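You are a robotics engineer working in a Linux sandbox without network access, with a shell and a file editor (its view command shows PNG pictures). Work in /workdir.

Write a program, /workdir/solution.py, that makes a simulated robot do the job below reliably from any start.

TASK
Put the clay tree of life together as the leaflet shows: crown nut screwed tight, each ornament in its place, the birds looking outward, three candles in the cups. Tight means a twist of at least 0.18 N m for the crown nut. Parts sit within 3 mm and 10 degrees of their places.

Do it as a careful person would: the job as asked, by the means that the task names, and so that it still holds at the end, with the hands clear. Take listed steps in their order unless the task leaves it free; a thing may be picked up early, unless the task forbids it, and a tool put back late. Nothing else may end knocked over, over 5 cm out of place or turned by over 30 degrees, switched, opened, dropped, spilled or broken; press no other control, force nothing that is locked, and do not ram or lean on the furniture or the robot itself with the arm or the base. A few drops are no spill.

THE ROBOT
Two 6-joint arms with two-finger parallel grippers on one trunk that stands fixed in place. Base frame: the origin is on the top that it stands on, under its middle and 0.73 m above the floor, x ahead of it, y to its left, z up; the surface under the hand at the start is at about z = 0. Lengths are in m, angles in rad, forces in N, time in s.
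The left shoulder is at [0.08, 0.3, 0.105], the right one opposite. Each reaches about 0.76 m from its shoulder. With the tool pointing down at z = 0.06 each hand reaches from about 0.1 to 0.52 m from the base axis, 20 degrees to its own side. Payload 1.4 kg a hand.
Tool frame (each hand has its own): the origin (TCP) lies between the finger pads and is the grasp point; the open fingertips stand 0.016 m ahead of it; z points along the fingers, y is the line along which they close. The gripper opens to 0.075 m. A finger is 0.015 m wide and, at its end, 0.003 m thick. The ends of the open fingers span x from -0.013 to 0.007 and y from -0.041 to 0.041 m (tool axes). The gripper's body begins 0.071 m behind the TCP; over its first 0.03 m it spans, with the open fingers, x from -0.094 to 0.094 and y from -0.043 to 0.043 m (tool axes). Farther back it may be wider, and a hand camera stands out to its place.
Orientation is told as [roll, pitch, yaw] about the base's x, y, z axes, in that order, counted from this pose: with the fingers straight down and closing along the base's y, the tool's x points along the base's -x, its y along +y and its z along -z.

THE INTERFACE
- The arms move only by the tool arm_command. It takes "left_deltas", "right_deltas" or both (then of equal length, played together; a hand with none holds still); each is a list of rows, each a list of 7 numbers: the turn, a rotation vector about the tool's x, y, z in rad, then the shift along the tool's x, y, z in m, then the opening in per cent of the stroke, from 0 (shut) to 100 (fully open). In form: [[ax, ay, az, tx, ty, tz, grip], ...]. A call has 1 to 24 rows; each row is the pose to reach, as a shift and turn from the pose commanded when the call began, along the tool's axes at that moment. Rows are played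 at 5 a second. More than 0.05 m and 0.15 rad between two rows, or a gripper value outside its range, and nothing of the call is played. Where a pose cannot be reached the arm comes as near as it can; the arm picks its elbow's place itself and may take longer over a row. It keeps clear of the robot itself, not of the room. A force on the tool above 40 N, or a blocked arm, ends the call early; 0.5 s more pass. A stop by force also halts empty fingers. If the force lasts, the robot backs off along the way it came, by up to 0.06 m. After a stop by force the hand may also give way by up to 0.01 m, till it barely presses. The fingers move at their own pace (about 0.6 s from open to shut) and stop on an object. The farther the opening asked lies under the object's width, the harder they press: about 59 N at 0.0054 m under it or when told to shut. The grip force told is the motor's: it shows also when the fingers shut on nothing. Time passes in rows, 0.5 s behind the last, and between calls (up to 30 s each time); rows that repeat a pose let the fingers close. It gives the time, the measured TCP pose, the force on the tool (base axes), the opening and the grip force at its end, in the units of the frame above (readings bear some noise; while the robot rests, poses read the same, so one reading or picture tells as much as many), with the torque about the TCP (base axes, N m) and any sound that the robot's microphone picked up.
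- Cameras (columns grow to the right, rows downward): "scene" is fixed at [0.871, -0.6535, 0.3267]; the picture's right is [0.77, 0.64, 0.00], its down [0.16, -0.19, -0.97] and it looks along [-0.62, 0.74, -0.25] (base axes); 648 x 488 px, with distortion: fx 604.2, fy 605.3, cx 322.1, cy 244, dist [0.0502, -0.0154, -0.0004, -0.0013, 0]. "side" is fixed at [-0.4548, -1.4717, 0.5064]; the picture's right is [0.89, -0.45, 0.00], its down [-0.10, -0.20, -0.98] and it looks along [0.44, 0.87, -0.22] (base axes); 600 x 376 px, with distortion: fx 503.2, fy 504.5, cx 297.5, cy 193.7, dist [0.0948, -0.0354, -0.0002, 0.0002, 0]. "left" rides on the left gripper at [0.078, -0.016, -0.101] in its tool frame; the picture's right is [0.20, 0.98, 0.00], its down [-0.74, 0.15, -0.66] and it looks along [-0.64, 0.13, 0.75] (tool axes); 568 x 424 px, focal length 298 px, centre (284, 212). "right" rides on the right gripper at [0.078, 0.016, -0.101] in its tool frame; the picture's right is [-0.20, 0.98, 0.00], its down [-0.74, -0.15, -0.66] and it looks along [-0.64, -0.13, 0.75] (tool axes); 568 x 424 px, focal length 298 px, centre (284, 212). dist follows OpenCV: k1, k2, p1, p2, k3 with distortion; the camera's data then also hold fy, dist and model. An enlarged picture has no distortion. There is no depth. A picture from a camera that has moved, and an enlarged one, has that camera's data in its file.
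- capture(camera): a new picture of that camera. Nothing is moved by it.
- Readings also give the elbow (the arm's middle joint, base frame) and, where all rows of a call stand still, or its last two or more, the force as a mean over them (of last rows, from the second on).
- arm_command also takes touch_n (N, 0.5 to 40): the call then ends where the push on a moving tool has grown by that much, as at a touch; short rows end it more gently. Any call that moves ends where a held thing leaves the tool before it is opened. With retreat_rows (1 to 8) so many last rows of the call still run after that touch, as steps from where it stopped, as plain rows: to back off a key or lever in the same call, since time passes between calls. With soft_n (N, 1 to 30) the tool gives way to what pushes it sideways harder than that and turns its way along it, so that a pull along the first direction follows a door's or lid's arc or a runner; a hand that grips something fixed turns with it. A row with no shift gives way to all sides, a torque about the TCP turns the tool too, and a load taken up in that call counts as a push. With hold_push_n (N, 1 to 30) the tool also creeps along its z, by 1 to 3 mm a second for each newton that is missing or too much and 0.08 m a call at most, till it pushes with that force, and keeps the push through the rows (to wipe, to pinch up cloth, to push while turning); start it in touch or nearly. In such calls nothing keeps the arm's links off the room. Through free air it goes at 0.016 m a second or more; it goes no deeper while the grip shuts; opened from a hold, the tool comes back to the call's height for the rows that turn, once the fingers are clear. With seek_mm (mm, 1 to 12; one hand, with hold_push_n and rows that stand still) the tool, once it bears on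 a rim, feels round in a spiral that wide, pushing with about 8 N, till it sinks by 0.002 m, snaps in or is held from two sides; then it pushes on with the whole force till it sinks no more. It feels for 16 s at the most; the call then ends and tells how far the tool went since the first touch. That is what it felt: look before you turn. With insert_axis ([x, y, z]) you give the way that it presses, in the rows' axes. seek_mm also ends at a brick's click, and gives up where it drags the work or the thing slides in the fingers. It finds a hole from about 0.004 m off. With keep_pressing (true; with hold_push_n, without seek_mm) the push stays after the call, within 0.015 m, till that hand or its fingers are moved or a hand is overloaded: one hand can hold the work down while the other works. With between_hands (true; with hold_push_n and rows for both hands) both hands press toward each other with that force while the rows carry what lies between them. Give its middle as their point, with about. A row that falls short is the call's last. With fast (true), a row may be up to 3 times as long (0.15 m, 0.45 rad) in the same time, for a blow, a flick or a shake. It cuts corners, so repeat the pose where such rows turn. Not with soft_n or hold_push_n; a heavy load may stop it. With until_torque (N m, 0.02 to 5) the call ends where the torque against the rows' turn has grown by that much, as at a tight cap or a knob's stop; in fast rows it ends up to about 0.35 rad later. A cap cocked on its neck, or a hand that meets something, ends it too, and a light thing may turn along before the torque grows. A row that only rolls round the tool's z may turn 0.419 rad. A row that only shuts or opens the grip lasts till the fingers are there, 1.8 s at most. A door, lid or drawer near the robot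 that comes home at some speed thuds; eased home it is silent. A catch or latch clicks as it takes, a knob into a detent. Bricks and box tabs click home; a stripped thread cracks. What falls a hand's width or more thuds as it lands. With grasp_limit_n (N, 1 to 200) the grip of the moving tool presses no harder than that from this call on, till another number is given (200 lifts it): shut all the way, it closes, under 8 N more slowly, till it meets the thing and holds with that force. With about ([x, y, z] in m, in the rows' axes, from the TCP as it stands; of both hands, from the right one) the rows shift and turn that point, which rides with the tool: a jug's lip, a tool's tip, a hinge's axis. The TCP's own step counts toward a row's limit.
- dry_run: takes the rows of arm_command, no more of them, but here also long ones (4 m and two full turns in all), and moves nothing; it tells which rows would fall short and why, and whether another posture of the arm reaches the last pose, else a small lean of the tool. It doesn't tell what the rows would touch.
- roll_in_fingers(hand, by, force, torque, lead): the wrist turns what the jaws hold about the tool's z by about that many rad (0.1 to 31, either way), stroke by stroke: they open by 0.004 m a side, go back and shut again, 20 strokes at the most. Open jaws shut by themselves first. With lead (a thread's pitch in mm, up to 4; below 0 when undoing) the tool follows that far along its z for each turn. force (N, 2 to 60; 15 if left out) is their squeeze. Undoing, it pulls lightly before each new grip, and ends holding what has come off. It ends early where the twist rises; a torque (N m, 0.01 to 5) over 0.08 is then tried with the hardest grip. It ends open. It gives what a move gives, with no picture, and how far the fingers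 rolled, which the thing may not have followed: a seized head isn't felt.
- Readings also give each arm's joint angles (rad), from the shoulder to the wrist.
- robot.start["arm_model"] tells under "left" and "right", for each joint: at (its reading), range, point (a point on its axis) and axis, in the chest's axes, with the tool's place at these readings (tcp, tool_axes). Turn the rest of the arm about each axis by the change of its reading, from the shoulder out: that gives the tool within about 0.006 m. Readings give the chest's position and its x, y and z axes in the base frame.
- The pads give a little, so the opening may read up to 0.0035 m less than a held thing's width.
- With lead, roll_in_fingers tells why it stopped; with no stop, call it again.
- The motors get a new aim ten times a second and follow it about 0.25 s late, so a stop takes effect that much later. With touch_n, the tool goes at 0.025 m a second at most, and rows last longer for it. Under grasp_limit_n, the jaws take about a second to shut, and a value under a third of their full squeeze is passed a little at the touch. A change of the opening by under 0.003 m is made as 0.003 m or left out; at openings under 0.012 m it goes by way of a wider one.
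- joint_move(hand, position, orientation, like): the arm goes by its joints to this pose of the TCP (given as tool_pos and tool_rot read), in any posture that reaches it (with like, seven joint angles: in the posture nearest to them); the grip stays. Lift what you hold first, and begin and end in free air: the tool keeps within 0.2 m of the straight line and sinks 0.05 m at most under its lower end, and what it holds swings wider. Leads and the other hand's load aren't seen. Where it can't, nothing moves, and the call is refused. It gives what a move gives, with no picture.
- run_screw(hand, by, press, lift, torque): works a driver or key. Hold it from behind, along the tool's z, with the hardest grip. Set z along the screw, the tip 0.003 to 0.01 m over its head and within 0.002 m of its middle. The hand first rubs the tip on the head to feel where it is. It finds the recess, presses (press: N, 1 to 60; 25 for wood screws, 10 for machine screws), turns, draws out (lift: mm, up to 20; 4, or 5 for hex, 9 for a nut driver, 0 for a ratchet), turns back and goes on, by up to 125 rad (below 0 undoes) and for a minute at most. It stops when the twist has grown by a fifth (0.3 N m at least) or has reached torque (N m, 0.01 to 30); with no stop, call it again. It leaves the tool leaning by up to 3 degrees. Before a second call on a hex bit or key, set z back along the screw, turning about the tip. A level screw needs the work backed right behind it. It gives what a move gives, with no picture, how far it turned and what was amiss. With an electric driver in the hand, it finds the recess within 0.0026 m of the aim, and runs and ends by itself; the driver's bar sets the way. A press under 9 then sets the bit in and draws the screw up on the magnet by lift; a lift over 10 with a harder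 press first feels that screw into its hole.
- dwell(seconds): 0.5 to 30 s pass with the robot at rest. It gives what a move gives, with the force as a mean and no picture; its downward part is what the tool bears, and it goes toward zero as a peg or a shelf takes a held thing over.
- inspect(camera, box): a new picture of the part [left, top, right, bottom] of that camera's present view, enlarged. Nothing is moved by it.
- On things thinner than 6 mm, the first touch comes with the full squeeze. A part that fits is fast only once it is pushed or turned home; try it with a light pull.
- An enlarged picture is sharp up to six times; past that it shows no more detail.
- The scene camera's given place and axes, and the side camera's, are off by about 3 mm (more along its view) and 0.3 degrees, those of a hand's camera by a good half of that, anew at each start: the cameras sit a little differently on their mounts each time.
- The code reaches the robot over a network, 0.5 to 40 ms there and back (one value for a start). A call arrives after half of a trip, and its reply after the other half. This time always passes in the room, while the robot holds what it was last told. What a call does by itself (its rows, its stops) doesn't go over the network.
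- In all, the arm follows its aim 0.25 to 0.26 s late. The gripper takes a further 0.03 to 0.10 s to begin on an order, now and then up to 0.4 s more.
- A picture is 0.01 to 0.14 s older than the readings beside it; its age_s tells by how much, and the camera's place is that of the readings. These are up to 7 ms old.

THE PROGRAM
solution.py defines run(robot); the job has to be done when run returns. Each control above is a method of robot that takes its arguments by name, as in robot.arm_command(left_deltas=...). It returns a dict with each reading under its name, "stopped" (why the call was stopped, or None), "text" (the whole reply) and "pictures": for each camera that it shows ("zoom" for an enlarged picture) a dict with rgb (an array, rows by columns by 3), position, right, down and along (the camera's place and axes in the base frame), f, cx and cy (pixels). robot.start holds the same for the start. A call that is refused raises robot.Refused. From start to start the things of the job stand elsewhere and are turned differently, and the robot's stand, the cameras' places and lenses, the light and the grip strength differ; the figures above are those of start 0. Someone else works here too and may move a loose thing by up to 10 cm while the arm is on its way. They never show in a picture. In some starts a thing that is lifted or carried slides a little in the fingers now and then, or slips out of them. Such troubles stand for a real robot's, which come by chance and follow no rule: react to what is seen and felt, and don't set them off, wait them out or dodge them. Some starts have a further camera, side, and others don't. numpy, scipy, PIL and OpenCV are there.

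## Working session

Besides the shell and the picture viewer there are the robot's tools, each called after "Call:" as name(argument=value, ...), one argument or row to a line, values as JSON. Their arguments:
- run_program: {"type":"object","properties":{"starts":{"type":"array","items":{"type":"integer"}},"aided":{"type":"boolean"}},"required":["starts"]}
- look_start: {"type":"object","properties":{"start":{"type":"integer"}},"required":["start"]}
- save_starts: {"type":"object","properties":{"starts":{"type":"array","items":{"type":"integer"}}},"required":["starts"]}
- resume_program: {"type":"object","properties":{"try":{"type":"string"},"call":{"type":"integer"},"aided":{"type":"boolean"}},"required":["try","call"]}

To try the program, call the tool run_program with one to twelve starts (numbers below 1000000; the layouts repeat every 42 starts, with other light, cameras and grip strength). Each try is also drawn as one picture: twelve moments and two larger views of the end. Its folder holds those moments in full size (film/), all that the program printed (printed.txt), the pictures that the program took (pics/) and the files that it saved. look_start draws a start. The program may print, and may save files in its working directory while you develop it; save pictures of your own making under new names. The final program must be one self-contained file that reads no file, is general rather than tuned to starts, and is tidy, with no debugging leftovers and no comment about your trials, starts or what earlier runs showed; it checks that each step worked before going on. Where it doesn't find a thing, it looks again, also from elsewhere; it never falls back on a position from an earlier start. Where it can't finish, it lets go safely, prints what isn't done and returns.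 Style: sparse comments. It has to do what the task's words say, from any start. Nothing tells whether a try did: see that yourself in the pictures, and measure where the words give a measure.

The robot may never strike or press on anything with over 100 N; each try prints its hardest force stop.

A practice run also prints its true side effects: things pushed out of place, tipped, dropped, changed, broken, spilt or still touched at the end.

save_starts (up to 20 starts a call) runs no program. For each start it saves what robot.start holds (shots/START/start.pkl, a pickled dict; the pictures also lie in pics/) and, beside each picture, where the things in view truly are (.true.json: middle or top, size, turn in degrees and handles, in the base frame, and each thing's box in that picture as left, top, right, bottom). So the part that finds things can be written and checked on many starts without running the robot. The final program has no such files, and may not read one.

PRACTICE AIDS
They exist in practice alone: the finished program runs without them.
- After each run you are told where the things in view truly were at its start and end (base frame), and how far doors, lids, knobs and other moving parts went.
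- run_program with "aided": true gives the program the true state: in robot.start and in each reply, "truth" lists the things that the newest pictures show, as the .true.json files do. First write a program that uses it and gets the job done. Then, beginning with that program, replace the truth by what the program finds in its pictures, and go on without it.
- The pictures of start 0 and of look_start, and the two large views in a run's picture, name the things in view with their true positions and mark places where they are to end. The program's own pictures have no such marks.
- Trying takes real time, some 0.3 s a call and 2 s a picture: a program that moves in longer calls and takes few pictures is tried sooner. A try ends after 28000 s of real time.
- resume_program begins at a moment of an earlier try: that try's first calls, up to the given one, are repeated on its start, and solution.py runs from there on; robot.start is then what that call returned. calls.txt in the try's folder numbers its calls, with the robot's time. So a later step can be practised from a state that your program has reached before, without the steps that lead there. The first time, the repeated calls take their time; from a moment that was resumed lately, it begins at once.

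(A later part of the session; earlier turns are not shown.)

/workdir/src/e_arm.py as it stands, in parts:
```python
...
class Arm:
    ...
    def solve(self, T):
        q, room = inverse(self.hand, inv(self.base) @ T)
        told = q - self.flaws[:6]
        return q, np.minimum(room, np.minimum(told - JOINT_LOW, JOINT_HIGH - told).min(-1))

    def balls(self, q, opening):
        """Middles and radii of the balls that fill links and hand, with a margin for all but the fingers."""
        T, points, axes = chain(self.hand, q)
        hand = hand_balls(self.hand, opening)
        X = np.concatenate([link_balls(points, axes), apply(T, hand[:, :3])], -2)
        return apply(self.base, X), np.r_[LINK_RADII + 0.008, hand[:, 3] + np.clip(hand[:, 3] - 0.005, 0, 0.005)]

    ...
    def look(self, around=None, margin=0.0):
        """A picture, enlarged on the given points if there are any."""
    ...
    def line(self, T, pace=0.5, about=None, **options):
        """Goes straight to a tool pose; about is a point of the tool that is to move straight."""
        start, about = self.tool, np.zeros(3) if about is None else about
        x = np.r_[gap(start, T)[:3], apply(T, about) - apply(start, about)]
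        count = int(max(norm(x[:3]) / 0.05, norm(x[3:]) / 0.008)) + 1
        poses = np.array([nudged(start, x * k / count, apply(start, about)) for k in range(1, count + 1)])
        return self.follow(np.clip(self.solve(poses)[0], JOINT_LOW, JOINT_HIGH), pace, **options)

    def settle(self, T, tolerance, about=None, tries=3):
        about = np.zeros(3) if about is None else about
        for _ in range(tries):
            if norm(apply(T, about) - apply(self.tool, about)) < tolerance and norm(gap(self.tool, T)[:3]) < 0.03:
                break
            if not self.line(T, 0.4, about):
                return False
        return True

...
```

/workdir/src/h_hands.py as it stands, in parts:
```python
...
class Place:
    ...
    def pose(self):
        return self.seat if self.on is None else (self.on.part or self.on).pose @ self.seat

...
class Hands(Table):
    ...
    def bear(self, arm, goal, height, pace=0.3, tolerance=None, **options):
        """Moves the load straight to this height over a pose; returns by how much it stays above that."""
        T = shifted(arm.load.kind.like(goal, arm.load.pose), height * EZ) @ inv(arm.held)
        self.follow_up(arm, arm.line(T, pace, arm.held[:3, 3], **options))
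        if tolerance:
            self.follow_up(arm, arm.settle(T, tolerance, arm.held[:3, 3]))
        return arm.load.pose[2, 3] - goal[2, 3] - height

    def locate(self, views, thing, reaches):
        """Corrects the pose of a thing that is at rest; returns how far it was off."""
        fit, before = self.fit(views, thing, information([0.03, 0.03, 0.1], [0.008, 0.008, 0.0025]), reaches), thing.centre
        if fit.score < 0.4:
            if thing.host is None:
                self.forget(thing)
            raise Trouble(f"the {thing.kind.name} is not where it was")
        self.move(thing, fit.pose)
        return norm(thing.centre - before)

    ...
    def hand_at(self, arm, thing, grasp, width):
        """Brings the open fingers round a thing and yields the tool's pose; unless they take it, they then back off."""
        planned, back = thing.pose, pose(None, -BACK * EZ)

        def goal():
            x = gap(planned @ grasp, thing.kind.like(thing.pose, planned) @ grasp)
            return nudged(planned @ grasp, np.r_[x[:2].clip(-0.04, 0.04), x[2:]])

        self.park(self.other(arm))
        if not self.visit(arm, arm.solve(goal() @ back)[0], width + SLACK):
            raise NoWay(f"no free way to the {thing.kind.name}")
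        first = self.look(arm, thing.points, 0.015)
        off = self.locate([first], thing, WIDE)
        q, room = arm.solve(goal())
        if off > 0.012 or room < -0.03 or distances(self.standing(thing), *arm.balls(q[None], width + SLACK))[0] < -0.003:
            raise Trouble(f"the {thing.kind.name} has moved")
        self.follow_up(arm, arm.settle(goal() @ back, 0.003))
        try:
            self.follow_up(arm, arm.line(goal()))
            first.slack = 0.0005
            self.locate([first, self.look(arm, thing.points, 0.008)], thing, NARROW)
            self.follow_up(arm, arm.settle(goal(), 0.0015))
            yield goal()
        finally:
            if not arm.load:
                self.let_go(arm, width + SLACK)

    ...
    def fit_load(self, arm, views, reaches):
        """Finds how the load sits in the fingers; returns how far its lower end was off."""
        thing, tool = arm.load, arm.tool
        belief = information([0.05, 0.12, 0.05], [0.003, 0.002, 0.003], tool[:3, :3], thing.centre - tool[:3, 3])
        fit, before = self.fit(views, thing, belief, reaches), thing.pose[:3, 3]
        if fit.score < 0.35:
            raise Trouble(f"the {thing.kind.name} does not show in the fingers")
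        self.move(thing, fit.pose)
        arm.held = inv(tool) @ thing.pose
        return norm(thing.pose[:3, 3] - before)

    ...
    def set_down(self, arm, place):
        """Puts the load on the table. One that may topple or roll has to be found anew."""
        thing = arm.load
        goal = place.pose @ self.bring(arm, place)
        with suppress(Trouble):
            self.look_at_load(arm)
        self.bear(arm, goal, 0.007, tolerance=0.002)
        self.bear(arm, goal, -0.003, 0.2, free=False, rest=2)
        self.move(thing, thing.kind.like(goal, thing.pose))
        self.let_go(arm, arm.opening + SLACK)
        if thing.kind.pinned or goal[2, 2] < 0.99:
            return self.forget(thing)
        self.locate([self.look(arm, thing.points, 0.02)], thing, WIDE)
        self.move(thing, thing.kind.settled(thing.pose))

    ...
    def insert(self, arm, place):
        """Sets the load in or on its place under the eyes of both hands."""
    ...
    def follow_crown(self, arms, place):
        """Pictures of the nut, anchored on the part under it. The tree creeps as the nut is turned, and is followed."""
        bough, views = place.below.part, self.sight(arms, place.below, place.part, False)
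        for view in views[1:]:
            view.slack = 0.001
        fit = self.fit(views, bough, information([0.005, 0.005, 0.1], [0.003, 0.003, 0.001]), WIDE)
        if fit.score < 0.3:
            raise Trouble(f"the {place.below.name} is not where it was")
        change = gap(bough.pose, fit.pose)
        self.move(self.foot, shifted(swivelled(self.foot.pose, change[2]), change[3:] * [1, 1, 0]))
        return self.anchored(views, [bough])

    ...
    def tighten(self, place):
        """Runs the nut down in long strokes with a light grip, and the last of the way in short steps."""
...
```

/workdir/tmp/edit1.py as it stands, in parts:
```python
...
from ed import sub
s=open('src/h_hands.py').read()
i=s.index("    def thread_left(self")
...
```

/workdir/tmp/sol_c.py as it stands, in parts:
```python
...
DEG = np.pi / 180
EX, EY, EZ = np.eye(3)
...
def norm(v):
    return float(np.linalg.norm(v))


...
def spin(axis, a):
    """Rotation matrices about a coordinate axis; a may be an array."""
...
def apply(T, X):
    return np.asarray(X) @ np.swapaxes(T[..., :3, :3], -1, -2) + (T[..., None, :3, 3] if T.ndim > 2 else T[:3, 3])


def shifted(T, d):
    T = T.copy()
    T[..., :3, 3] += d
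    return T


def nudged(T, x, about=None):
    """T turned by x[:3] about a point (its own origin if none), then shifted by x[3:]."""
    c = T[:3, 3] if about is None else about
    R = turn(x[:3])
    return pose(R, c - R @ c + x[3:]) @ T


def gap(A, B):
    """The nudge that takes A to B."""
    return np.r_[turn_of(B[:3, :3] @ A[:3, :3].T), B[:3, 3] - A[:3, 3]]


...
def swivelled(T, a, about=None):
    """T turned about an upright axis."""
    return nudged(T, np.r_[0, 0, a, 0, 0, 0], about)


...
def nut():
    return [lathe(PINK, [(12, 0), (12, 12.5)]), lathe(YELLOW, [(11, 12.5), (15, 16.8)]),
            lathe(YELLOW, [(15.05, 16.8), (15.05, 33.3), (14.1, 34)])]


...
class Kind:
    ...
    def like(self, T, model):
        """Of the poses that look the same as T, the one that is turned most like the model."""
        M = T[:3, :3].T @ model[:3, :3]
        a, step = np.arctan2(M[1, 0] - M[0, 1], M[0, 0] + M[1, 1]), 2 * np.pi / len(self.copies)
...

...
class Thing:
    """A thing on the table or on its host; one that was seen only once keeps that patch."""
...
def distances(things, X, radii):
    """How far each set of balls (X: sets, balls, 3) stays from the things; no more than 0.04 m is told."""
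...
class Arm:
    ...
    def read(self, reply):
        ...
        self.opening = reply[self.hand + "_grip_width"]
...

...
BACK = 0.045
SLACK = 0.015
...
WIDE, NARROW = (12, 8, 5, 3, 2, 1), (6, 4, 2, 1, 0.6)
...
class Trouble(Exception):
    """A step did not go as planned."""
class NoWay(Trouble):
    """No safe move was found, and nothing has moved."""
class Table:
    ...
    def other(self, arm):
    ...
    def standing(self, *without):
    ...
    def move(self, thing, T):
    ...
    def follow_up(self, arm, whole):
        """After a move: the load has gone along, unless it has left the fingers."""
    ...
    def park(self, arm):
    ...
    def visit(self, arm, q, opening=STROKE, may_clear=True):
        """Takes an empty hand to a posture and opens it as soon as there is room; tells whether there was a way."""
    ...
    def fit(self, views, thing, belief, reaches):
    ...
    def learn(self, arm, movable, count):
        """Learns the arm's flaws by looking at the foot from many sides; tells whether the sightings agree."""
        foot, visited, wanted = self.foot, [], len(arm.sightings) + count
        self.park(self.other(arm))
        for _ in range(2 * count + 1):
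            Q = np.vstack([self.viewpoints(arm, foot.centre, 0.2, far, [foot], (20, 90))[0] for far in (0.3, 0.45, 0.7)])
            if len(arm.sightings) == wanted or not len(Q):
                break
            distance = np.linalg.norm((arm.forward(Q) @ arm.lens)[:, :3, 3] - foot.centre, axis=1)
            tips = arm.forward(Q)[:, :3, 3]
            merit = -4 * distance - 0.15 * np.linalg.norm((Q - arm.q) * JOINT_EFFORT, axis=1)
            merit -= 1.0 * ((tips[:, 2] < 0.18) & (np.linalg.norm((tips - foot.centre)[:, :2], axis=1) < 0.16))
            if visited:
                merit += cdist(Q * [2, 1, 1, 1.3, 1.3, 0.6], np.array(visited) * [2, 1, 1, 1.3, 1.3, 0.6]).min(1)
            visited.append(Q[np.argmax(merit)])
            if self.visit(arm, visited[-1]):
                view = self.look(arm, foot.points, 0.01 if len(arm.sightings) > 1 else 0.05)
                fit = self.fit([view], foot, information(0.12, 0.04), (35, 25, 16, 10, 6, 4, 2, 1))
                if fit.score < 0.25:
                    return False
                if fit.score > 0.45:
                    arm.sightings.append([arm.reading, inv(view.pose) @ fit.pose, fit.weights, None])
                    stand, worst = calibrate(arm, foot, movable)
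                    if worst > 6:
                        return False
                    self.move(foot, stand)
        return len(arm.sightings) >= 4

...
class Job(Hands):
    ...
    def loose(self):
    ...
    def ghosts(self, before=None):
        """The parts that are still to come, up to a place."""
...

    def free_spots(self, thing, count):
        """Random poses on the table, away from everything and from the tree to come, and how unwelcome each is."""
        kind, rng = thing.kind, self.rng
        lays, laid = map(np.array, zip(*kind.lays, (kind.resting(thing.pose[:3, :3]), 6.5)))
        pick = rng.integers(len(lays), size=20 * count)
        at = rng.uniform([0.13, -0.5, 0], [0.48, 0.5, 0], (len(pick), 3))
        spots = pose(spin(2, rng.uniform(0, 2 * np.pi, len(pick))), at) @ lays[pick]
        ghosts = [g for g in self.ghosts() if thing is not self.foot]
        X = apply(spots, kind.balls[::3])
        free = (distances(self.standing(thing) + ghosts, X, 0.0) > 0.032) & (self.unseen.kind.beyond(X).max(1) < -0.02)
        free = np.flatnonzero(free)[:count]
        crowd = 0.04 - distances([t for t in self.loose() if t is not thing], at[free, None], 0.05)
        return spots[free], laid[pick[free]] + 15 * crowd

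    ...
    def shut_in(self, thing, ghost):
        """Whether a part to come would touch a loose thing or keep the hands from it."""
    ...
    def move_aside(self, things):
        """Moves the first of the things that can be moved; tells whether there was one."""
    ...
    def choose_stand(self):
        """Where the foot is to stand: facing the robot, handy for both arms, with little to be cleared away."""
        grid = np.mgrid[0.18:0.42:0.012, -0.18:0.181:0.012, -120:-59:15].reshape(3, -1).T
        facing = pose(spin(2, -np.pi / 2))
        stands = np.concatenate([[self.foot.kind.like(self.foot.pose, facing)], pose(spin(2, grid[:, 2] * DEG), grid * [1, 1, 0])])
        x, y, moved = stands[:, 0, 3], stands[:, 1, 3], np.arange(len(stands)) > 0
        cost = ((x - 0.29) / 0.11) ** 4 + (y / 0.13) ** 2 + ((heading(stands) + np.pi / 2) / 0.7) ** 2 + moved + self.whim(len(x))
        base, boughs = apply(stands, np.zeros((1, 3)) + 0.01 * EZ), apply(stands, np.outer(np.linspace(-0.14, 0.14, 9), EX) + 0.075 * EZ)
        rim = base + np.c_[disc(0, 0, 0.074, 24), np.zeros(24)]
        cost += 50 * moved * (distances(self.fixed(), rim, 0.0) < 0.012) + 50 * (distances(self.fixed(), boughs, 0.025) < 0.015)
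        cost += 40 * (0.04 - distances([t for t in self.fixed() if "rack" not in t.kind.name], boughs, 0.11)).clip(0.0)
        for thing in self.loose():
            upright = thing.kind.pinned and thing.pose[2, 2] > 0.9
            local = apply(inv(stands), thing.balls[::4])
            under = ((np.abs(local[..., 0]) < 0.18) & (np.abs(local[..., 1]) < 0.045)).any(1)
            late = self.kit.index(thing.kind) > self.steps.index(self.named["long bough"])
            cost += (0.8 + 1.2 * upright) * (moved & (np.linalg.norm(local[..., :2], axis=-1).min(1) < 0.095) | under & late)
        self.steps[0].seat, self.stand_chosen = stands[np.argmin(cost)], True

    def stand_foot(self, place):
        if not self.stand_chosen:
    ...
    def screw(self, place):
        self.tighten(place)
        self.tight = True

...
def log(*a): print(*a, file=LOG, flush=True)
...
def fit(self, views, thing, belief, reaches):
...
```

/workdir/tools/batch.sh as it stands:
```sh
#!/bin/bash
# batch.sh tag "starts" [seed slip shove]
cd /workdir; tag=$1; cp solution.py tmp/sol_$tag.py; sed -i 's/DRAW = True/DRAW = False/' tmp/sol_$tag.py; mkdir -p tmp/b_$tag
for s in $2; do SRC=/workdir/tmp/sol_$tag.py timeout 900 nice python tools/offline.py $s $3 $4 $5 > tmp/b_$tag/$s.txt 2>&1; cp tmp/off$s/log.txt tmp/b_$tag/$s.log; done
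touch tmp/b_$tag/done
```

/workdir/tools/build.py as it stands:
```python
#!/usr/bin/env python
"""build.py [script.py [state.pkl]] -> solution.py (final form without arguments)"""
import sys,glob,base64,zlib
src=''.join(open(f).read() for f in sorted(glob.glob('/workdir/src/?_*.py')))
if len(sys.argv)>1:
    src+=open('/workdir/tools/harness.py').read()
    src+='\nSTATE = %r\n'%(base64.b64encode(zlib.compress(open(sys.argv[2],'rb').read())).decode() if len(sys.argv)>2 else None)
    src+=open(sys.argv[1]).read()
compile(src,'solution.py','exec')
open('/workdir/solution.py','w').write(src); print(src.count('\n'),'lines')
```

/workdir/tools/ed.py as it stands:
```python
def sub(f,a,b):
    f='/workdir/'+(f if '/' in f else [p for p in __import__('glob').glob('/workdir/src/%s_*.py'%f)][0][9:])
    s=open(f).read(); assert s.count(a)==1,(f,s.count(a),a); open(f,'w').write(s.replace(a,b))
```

View /workdir/tmp/m1.png

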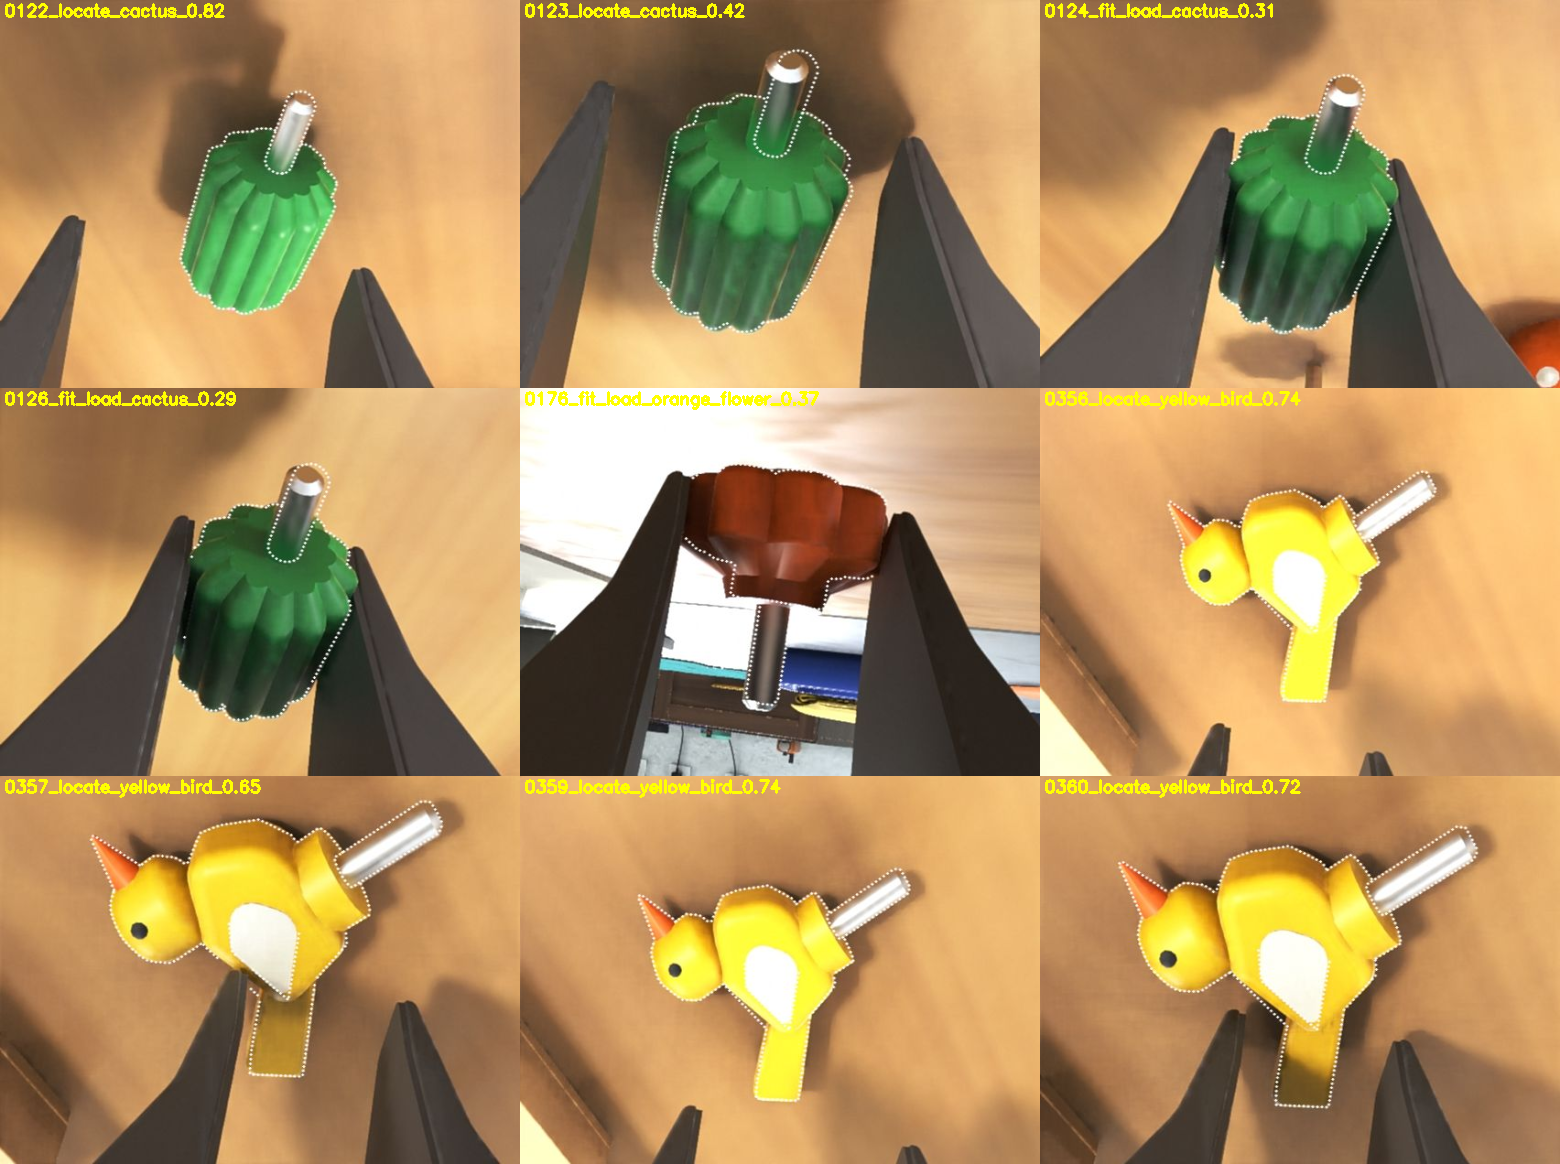

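```bash
cd /workdir && python - <<'EOF'
import re,glob,numpy as np
for f in sorted(glob.glob('runs/0[12]*/log.txt')):
    F=[eval(m.group(2)) for m in re.finditer(r'bear (\S+) off .* F (\[.*?\])',open(f).read()) if float(m.group(1))>6]
    if F:
        n=np.linalg.norm(F,axis=1); print(f,len(n),np.percentile(n,[50,90,100]).round(1))
import collections
S=collections.defaultdict(list)
for f in sorted(glob.glob('runs/02[4-9]*/log.txt')):
    for m in re.finditer(r'^\s+(locate|fit_load|sits|follow_host|anchored) (.*) (\d) ([\d.]+) deg (\[.*?\]) mm \[(.*?)\]',open(f).read(),re.M):
        S[m.group(1),m.group(3)].append((float(m.group(4)),np.linalg.norm([float(v) for v in m.group(6).split()]),m.group(2)))
for k,v in sorted(S.items()):
    a=np.array([x[:2] for x in v]); print(k,len(v),'score',np.percentile(a[:,0],[0,5,20,50]).round(2),'mm',np.percentile(a[:,1],[50,80,95,100]).round(1), [(x[0],x[2]) for x in sorted(v)[:5]])
EOF
grep -n "stand\b\|  stand \|carry" tmp/b_c/0.log tmp/b_c/8.log | grep -v "right candle" | cut -c1-200; grep -h "RESULT" tmp/b_c/*.txt | grep FAIL; ls tmp/b_c/*.txt | wc -l
```

```text
runs/024_start35/log.txt 44 [1.4 2.8 4. ]
runs/026_start35/log.txt 25 [1.5 2.2 4.4]
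runs/027_start75/log.txt 79 [1.7 3.  8.3]
('anchored', '1') 504 score [0.   0.52 0.59 0.66] mm [1.1 1.8 2.8 3.8] [(0.0, 'foot'), (0.0, 'foot'), (0.0, 'foot'), (0.0, 'foot'), (0.0, 'foot')]
('fit_load', '1') 45 score [0.29 0.37 0.51 0.65] mm [1.2 2.3 4.4 6.7] [(0.29, 'cactus'), (0.31, 'cactus'), (0.37, 'pomegranate'), (0.37, 'orange flower'), (0.41, 'pomegranate')]
('fit_load', '2') 97 score [0.38 0.43 0.5  0.63] mm [1.2 2.  3.  7.7] [(0.38, 'pomegranate'), (0.38, 'crown nut'), (0.39, 'pomegranate'), (0.41, 'pomegranate'), (0.42, 'cactus')]
('follow_host', '1') 16 score [0.   0.   0.15 0.65] mm [1.9 2.9 4.9 6.8] [(0.0, 'foot'), (0.0, 'foot'), (0.04, 'short bough'), (0.15, 'foot'), (0.15, 'foot')]
('follow_host', '2') 60 score [0.56 0.64 0.67 0.71] mm [1.4 2.1 2.7 4.1] [(0.56, 'foot'), (0.6, 'foot'), (0.63, 'foot'), (0.64, 'foot'), (0.64, 'long bough')]
('locate', '1') 57 score [0.   0.39 0.67 0.75] mm [ 2.1  2.9  4.9 13.1] [(0.0, 'cactus'), (0.0, 'crown nut'), (0.36, 'crown nut'), (0.4, 'crown nut'), (0.42, 'crown nut')]
('locate', '2') 51 score [0.27 0.46 0.58 0.68] mm [1.2 1.9 3.2 4.5] [(0.27, 'crown nut'), (0.38, 'crown nut'), (0.42, 'cactus'), (0.51, 'teal bird'), (0.56, 'pomegranate')]
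('sits', '1') 50 score [0.   0.02 0.47 0.72] mm [0.7 1.1 3.  4.4] [(0.0, 'cactus'), (0.0, 'candle'), (0.02, 'crown nut'), (0.03, 'crown nut'), (0.06, 'crown nut')]
('sits', '2') 29 score [0.52 0.54 0.65 0.69] mm [0.6 0.9 1.3 1.4] [(0.52, 'yellow bird'), (0.53, 'pomegranate'), (0.55, 'cactus'), (0.59, 'orange flower'), (0.6, 'teal bird')]
tmp/b_c/0.log:84:  stand [433.1 -20.2  -0. ] -97 -> [324.   0.  -0.] -90
tmp/b_c/0.log:86:  carry teal bird [336.9  77.2   7.2] tilt 90 right cost 6.95 w 24.0 in part 104 on table 15 -> free spot [ 166.4 -138.9    7.2] [call 106 t 134 real 23]
tmp/b_c/0.log:102:  carry foot [433.1 -20.2  74.5] tilt 0 left cost 0.76 w 9.000000000000002 in part 30 on table 30 -> foot [324.   0.  -0.] [call 127 t 161 real 25]
tmp/b_c/0.log:130:  carry pomegranate [417.6 146.9  22. ] tilt 0 left cost 1.18 w 28.0 in part 40 on table 40 -> front left pomegranate [282.7  36.1  21.6] [call 162 t 222 real 29]
tmp/b_c/0.log:158:  carry pomegranate [157.9 309.5  22. ] tilt 0 left cost 1.97 w 28.0 in part 20 on table 20 -> front right pomegranate [282.7 -35.9  21.6] [call 185 t 242 real 30]
tmp/b_c/0.log:186:  carry cactus [254.2 432.7  27.1] tilt 0 left cost 1.28 w 24.5 in part 0 on table 0 -> back left cactus [364.7  36.1  21.6] [call 211 t 276 real 32]
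tmp/b_c/0.log:214:  carry cactus [406.5 339.2  27.1] tilt 0 left cost 1.32 w 24.5 in part 10 on table 10 -> back right cactus [364.7 -35.9  21.6] [call 236 t 307 real 35]
tmp/b_c/0.log:242:  carry long bough [482.1 227.3  31.4] tilt 0 left cost 2.31 w 7.0 in part 30 on table 30 -> long bough [323.7   0.1  50.5] [call 260 t 332 real 37]
tmp/b_c/0.log:271:  carry pink flower [225.3 141.   17.7] tilt 0 right cost 1.21 w 29.500000000000004 in part 30 on table 30 -> pink flower [323.6  90.1  69. ] [call 285 t 359 real 39]
tmp/b_c/0.log:299:  carry orange flower [194.3 223.6  17.7] tilt 0 right cost 1.02 w 29.500000000000004 in part 30 on table 30 -> orange flower [323.8 -89.9  69. ] [call 309 t 382 real 41]
tmp/b_c/0.log:327:  carry bead [ 473.2 -201.4   18. ] tilt 0 right cost 1.33 w 34.0 in part 20 on table 20 -> bead [323.7   0.1  76.3] [call 333 t 405 real 44]
tmp/b_c/0.log:356:  carry short bough [ 491.8 -285.6   20.8] tilt 0 right cost 1.88 w 33.2 in part 20 on table 20 -> short bough [323.7   0.1 112.2] [call 358 t 430 real 45]
tmp/b_c/0.log:385:  carry crown nut [214.2 -10.8  17. ] tilt 0 right cost 0.92 w 30.0 in part 30 on table 30 -> crown nut [323.7   0.1 144. ] [call 383 t 457 real 47]
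tmp/b_c/0.log:670:  carry teal bird [ 148.2 -124.     7.2] tilt 90 right cost 3.3 w 8.6 in part 76 on table 20 -> teal bird [356.   41.  138.7] [call 593 t 746 real 65]
tmp/b_c/0.log:716:  carry yellow bird [168.   67.9   7.2] tilt 90 left cost 3.69 w 8.6 in part 97 on table 10 -> yellow bird [291.7 -40.7 138.7] [call 638 t 805 real 70]
tmp/b_c/0.log:771:  carry candle [ 395.8 -301.9   34. ] tilt 0 right cost 1.05 w 18.000000000000004 in part 30 on table 30 -> top candle [324.    0.2 156.2] [call 692 t 881 real 76]
tmp/b_c/0.log:799:  carry candle [ 397.9 -394.2   34. ] tilt 0 right cost 2.49 w 18.000000000000004 in part 60 on table 60 -> left candle [407.3 106.3  88.5] [call 715 t 902 real 78]
tmp/b_c/0.log:830:  !! TROUBLE Trouble the fingers did not close as they should ['fill', 'carry', 'take', 'pinch', 'pinch'] [call 746 t 941 real 95]
tmp/b_c/0.log:852:  !! TROUBLE Trouble the fingers did not close as they should ['fill', 'carry', 'take', 'pinch', 'pinch'] [call 778 t 989 real 122]
tmp/b_c/0.log:863:  !! TROUBLE Trouble the fingers did not close as they should ['fill', 'carry', 'take', 'pinch', 'pinch'] [call 795 t 1017 real 143]
tmp/b_c/0.log:873:  !! TROUBLE Trouble the fingers did not close as they should ['fill', 'carry', 'take', 'pinch', 'pinch'] [call 810 t 1043 real 152]
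tmp/b_c/0.log:883:  !! TROUBLE Trouble the fingers did not close as they should ['fill', 'carry', 'take', 'pinch', 'pinch'] [call 825 t 1069 real 173]
tmp/b_c/0.log:893:  !! TROUBLE Trouble the fingers did not close as they should ['fill', 'carry', 'take', 'pinch', 'pinch'] [call 840 t 1094 real 194]
tmp/b_c/0.log:903:  !! TROUBLE Trouble the fingers did not close as they should ['fill', 'carry', 'take', 'pinch', 'pinch'] [call 855 t 1120 real 204]
tmp/b_c/0.log:915:  !! TROUBLE Trouble the fingers did not close as they should ['fill', 'carry', 'take', 'pinch', 'pinch'] [call 872 t 1147 real 227]
tmp/b_c/8.log:82:  stand [208.4   8.2   0. ] -69 -> [264.   0.  -0.] -75
tmp/b_c/8.log:84:  carry foot [208.4   8.2  74.5] tilt 0 left cost 0.53 w 5.6 in part 20 on table 20 -> foot [264.   0.  -0.] [call 110 t 139 real 27]
tmp/b_c/8.log:112:  carry pomegranate [424.2 229.7  22. ] tilt 0 left cost 1.42 w 28.0 in part 0 on table 0 -> front left pomegranate [214.8  24.   21.6] [call 146 t 207 real 31]
tmp/b_c/8.log:140:  carry pomegranate [410.8 435.8  22. ] tilt 0 left cost 1.46 w 28.0 in part 10 on table 10 -> front right pomegranate [233.5 -45.5  21.6] [call 170 t 235 real 33]
tmp/b_c/8.log:170:  carry cactus [150.9 152.7  27.1] tilt 0 left cost 0.95 w 24.5 in part 0 on table 0 -> back left cactus [294.   45.3  21.6] [call 196 t 269 real 41]
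tmp/b_c/8.log:198:  carry cactus [151.3 387.6  27.1] tilt 0 left cost 1.24 w 24.5 in part 10 on table 10 -> back right cactus [312.7 -24.2  21.6] [call 220 t 295 real 44]
tmp/b_c/8.log:226:  carry long bough [488.2 228.6  31.4] tilt 0 left cost 2.1 w 7.0 in part 30 on table 30 -> long bough [263.8  -0.1  50.5] [call 244 t 323 real 47]
tmp/b_c/8.log:255:  carry pink flower [413.1 145.6  17.7] tilt 0 left cost 0.88 w 29.500000000000004 in part 20 on table 20 -> pink flower [240.4  86.8  69. ] [call 269 t 350 real 50]
tmp/b_c/8.log:283:  carry orange flower [ 63.1 154.1  17.7] tilt 0 left cost 1.01 w 29.500000000000004 in part 20 on table 20 -> orange flower [287.1 -87.   69. ] [call 293 t 374 real 53]
tmp/b_c/8.log:311:  carry bead [350.5 104.8  18. ] tilt 0 left cost 1.07 w 34.0 in part 30 on table 30 -> bead [263.8  -0.1  76.3] [call 317 t 400 real 56]
tmp/b_c/8.log:340:  carry short bough [ 530.8 -190.3   20.8] tilt 0 right cost 1.94 w 33.2 in part 40 on table 40 -> short bough [263.8  -0.1 112.2] [call 342 t 424 real 58]
tmp/b_c/8.log:369:  carry crown nut [ 434.5 -275.2   17. ] tilt 0 right cost 1.06 w 30.0 in part 20 on table 20 -> crown nut [263.8  -0.1 144. ] [call 367 t 451 real 61]
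tmp/b_c/8.log:628:  carry teal bird [408.9 365.7   7.2] tilt 90 left cost 3.74 w 8.6 in part 90 on table 0 -> teal bird [275.2  50.6 138.7] [call 553 t 709 real 77]
tmp/b_c/8.log:674:  carry yellow bird [189.3 323.8   7.2] tilt 90 left cost 3.44 w 8.6 in part 83 on table 10 -> yellow bird [252.3 -50.9 138.7] [call 597 t 767 real 82]
tmp/b_c/8.log:720:  carry candle [346.2 -77.   34. ] tilt 0 right cost 1.0 w 18.000000000000004 in part 30 on table 30 -> top candle [263.8  -0.1 156.2] [call 640 t 825 real 88]
tmp/b_c/8.log:748:  carry candle [367.8  49.8  34. ] tilt 0 left cost 0.91 w 18.000000000000004 in part 20 on table 20 -> left candle [293.1 131.7  88.5] [call 664 t 851 real 91]
RESULT 0 FAIL ['right candle'] True
RESULT 8 FAIL ['right candle'] True
24
```

```bash
cd /workdir && cat > /tmp/e3.py <<'EOF'
import sys; sys.path.insert(0,'tools')
from ed import sub
s=open('src/h_hands.py').read()
a=s.index('        planned, back = thing.pose, pose(None, -BACK * EZ)')
b=s.index('        finally:\n            if not arm.load:')
s=s[:a]+'''        planned = thing.pose

        def goal(back=0.0):
            x = gap(planned @ grasp, thing.kind.like(thing.pose, planned) @ grasp)
            return nudged(planned @ grasp, np.r_[x[:2].clip(-0.04, 0.04), x[2:]]) @ pose(None, -back * EZ)

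        self.park(self.other(arm))
        if not self.visit(arm, arm.solve(goal(BACK))[0], width + SLACK):
            raise NoWay(f"no free way to the {thing.kind.name}")
        views = [self.look(arm, thing.points, 0.015)]
        off = self.locate(views, thing, WIDE)
        q, room = arm.solve(goal())
        if off > 0.012 or room < -0.03 or distances(self.standing(thing), *arm.balls(q[None], width + SLACK))[0] < -0.003:
            raise Trouble(f"the {thing.kind.name} has moved")
        self.follow_up(arm, arm.settle(goal(BACK), 0.003))
        try:
            for back, guard in ((0.02, {}), (0.0, {"touch_n": 20})):
                self.follow_up(arm, arm.line(goal(back), **guard))
                views[-1].slack = 0.0015
                views = [views[-1], self.look(arm, thing.points, 0.008)]
                self.locate(views, thing, NARROW)
                self.follow_up(arm, arm.settle(goal(back), 0.0015, tries=2, **guard))
            yield goal()
'''+s[b:]
open('src/h_hands.py','w').write(s)
sub('e','''    def settle(self, T, tolerance, about=None, tries=3):''','''    def settle(self, T, tolerance, about=None, tries=3, **options):''')
sub('e','''            if not self.line(T, 0.4, about):''','''            if not self.line(T, 0.4, about, **options):''')
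sub('h','''        if fit.score < 0.4:
            if thing.host is None:''','''        if fit.score < 0.3:
            if thing.host is None:''')
sub('h','''        if fit.score < 0.35:
            raise Trouble(f"the {thing.kind.name} does not show in the fingers")''','''        if fit.score < 0.25:
            raise Trouble(f"the {thing.kind.name} does not show in the fingers")''')
sub('h','''        self.bear(arm, goal, -0.003, 0.2, free=False, rest=2)
        self.move(thing, thing.kind.like(goal, thing.pose))
''','''        goal = thing.kind.like(goal, thing.pose)
        arm.line(shifted(goal, -0.003 * EZ) @ inv(arm.held), 0.2, free=False, rest=2, touch_n=15)
        self.move(thing, goal)
''')
sub('i','''    def free_spots(self, thing, count):''','''    def swept(self):
        """Where the long bough may get to when the tree turns along with the nut."""
        place = self.named["long bough"]
        return [Thing(place.kind, swivelled(place.pose, -a * DEG)) for a in (15, 30, 45) if not self.tight]

    def free_spots(self, thing, count):''')
sub('i','''        ghosts = [g for g in self.ghosts() if thing is not self.foot]''','''        ghosts = [g for g in self.ghosts() + self.swept() if thing is not self.foot]''')
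sub('i','''        self.tighten(place)
        self.tight = True''','''        if not self.move_aside(t for t in self.loose() if any(self.shut_in(t, ghost) for ghost in self.swept())):
            self.tighten(place)
            self.tight = True''')
sub('i','''            local = apply(inv(stands), thing.balls[::4])
            under = ((np.abs(local[..., 0]) < 0.18) & (np.abs(local[..., 1]) < 0.045)).any(1)
            late = self.kit.index(thing.kind) > self.steps.index(self.named["long bough"])
            cost += (0.8 + 1.2 * upright) * (moved & (np.linalg.norm(local[..., :2], axis=-1).min(1) < 0.095) | under & late)
''','''            local = apply(inv(stands), thing.balls[::4])
            in_way = moved & (np.linalg.norm(local[..., :2], axis=-1).min(1) < 0.095)
            for yaw, name in ((0, "long bough"), (-30, "crown nut")):
                if self.kit.index(thing.kind) > self.steps.index(self.named[name]):
                    in_way |= (np.abs(local @ spin(2, yaw * DEG))[..., :2] < [0.18, 0.045]).all(2).any(1)
            cost += (0.8 + 1.2 * upright) * in_way
''')
EOF
python /tmp/e3.py && python tools/build.py tmp/empty.py && grep -n "touch\|hold" src/e_arm.py | head; cat runs/0*/printed.txt | grep -i "touch" | head -5;  grep -h "RESULT" tmp/b_c/*.txt | grep FAIL; ls tmp/b_c/*.txt | wc -l
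```

```text
2509 lines
RESULT 0 FAIL ['right candle'] True
RESULT 8 FAIL ['right candle'] True
24
```

```bash
cd /workdir && nohup tools/batch.sh d "0 8 $(seq -s ' ' 1 7) $(seq -s ' ' 9 41)" 1 0.004 0.004 > /dev/null 2>&1 &
sleep 2
```

```text
(no output)
```

Call:
run_program(
  starts=[66,76],
)

```text
start 66: the program ran to its end; ended at 1388 s after 1027 calls; force stops 0; side effects: none; picture: runs/028_start66/film.png
truly, at the start (base frame, m): tree foot middle [0.186, -0.05, 0.075], turned 19.0 degrees; long bough middle [0.491, 0.308, 0.031], turned -91.0 degrees; trunk bead middle [0.471, -0.229, 0.018], turned 81.0 degrees; short bough middle [0.376, -0.071, 0.021], turned 100.0 degrees; clay cactus middle [0.563, 0.348, 0.026], turned 154.0 degrees; clay pomegranate middle [0.184, 0.226, 0.02], turned 136.0 degrees; clay flower middle [0.435, 0.397, 0.016], turned -96.0 degrees; clay bird middle [0.334, 0.423, 0.007], turned 121.0 degrees; clay bird middle [0.338, 0.359, 0.031], turned -90.0 degrees; clay flower middle [0.432, 0.301, 0.016], turned -161.0 degrees; clay cactus middle [0.145, 0.087, 0.026], turned 163.0 degrees; clay pomegranate middle [0.177, 0.454, 0.02], turned -164.0 degrees; purple candle middle [0.579, -0.257, 0.034], turned -141.0 degrees; purple candle middle [0.411, -0.291, 0.034], turned -139.0 degrees; purple candle middle [0.48, -0.063, 0.034], turned 173.0 degrees; crown nut middle [0.414, -0.236, 0.017], turned -145.0 degrees
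truly, at the end (base frame, m): tree foot middle [0.27, 0.023, 0.075], turned 57.0 degrees; long bough middle [0.27, 0.023, 0.081], turned 56.0 degrees; trunk bead middle [0.269, 0.023, 0.094], turned 108.0 degrees; short bough middle [0.27, 0.023, 0.133], turned 58.0 degrees; clay cactus middle [0.285, -0.03, 0.047], turned 26.0 degrees; clay pomegranate middle [0.255, 0.076, 0.041], turned -80.0 degrees; clay flower middle [0.221, -0.052, 0.085], turned 117.0 degrees; clay bird middle [0.296, 0.064, 0.163], turned 60.0 degrees; clay bird middle [0.244, -0.018, 0.163], turned -121.0 degrees; clay flower middle [0.32, 0.098, 0.085], turned -72.0 degrees; clay cactus middle [0.323, 0.031, 0.047], turned -122.0 degrees; clay pomegranate middle [0.216, 0.015, 0.041], turned -33.0 degrees; purple candle middle [0.196, -0.09, 0.122], turned -71.0 degrees; purple candle middle [0.345, 0.135, 0.122], turned -104.0 degrees; purple candle middle [0.27, 0.022, 0.19], turned -166.0 degrees; crown nut middle [0.27, 0.023, 0.155], turned 136.0 degrees
pink flower: the pink flower is not where it was
The tree of life is put together.
[call 1027 t 1388 real 1996] pics 433

start 76: the program ran to its end; ended at 778 s after 533 calls; force stops 3, the hardest at 41 N; side effects: tl low is still touched; picture: runs/028_start76/film.png
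truly, at the start (base frame, m): tree foot middle [0.174, -0.022, 0.075], turned -45.0 degrees; long bough middle [0.37, 0.306, 0.031], turned 90.0 degrees; trunk bead middle [0.326, -0.095, 0.018], turned -34.0 degrees; short bough middle [0.393, -0.381, 0.021], turned -152.0 degrees; clay cactus middle [0.236, 0.385, 0.026], turned 68.0 degrees; clay pomegranate middle [0.349, 0.087, 0.02], turned -7.0 degrees; clay flower middle [0.313, 0.275, 0.016], turned -39.0 degrees; clay bird middle [0.03, 0.109, 0.007], turned 57.0 degrees; clay bird middle [0.321, 0.211, 0.007], turned -36.0 degrees; clay flower middle [0.506, 0.276, 0.016], turned -93.0 degrees; clay cactus middle [0.359, -0.013, 0.026], turned -135.0 degrees; clay pomegranate middle [0.125, -0.181, 0.02], turned 23.0 degrees; purple candle middle [0.342, -0.149, 0.034], turned 50.0 degrees; purple candle middle [0.269, -0.319, 0.034], turned 176.0 degrees; purple candle middle [0.297, -0.185, 0.034], turned 43.0 degrees; crown nut middle [0.351, -0.215, 0.017], turned 76.0 degrees
truly, at the end (base frame, m): tree foot middle [0.408, 0.168, 0.075], turned -47.0 degrees; long bough middle [0.371, 0.419, 0.315], turned -160.0 degrees; trunk bead middle [0.351, -0.091, 0.018], turned -55.0 degrees; short bough middle [0.393, -0.381, 0.021], turned -152.0 degrees; clay cactus middle [0.413, 0.222, 0.047], turned 44.0 degrees; clay pomegranate middle [0.316, -0.073, 0.019], turned -47.0 degrees; clay flower middle [0.313, 0.275, 0.016], turned -39.0 degrees; clay bird middle [0.03, 0.109, 0.007], turned 57.0 degrees; clay bird middle [0.321, 0.211, 0.007], turned -36.0 degrees; clay flower middle [0.506, 0.276, 0.016], turned -93.0 degrees; clay cactus middle [0.462, 0.17, 0.047], turned -4.0 degrees;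 clay pomegranate middle [0.404, 0.114, 0.041], turned -140.0 degrees; purple candle middle [0.342, -0.149, 0.034], turned 50.0 degrees; purple candle middle [0.269, -0.319, 0.034], turned 176.0 degrees; purple candle middle [0.297, -0.185, 0.034], turned 43.0 degrees; crown nut middle [0.351, -0.215, 0.017], turned 76.0 degrees
front left pomegranate: the pomegranate is not where it was
front right pomegranate: the arm was stopped
front right pomegranate: the cactus is not where it was
front right pomegranate: the arm was stopped
back right cactus: the fingers did not close as they should
long bough: the long bough does not show in the fingers
long bough: the arm was stopped
long bough: the foot is not to be found
Not done: long bough, pink flower, orange flower, bead, short bough, crown nut, teal bird, yellow bird, top candle, left candle, right candle, tightening the crown nut
[call 533 t 778 real 905] pics 236
```

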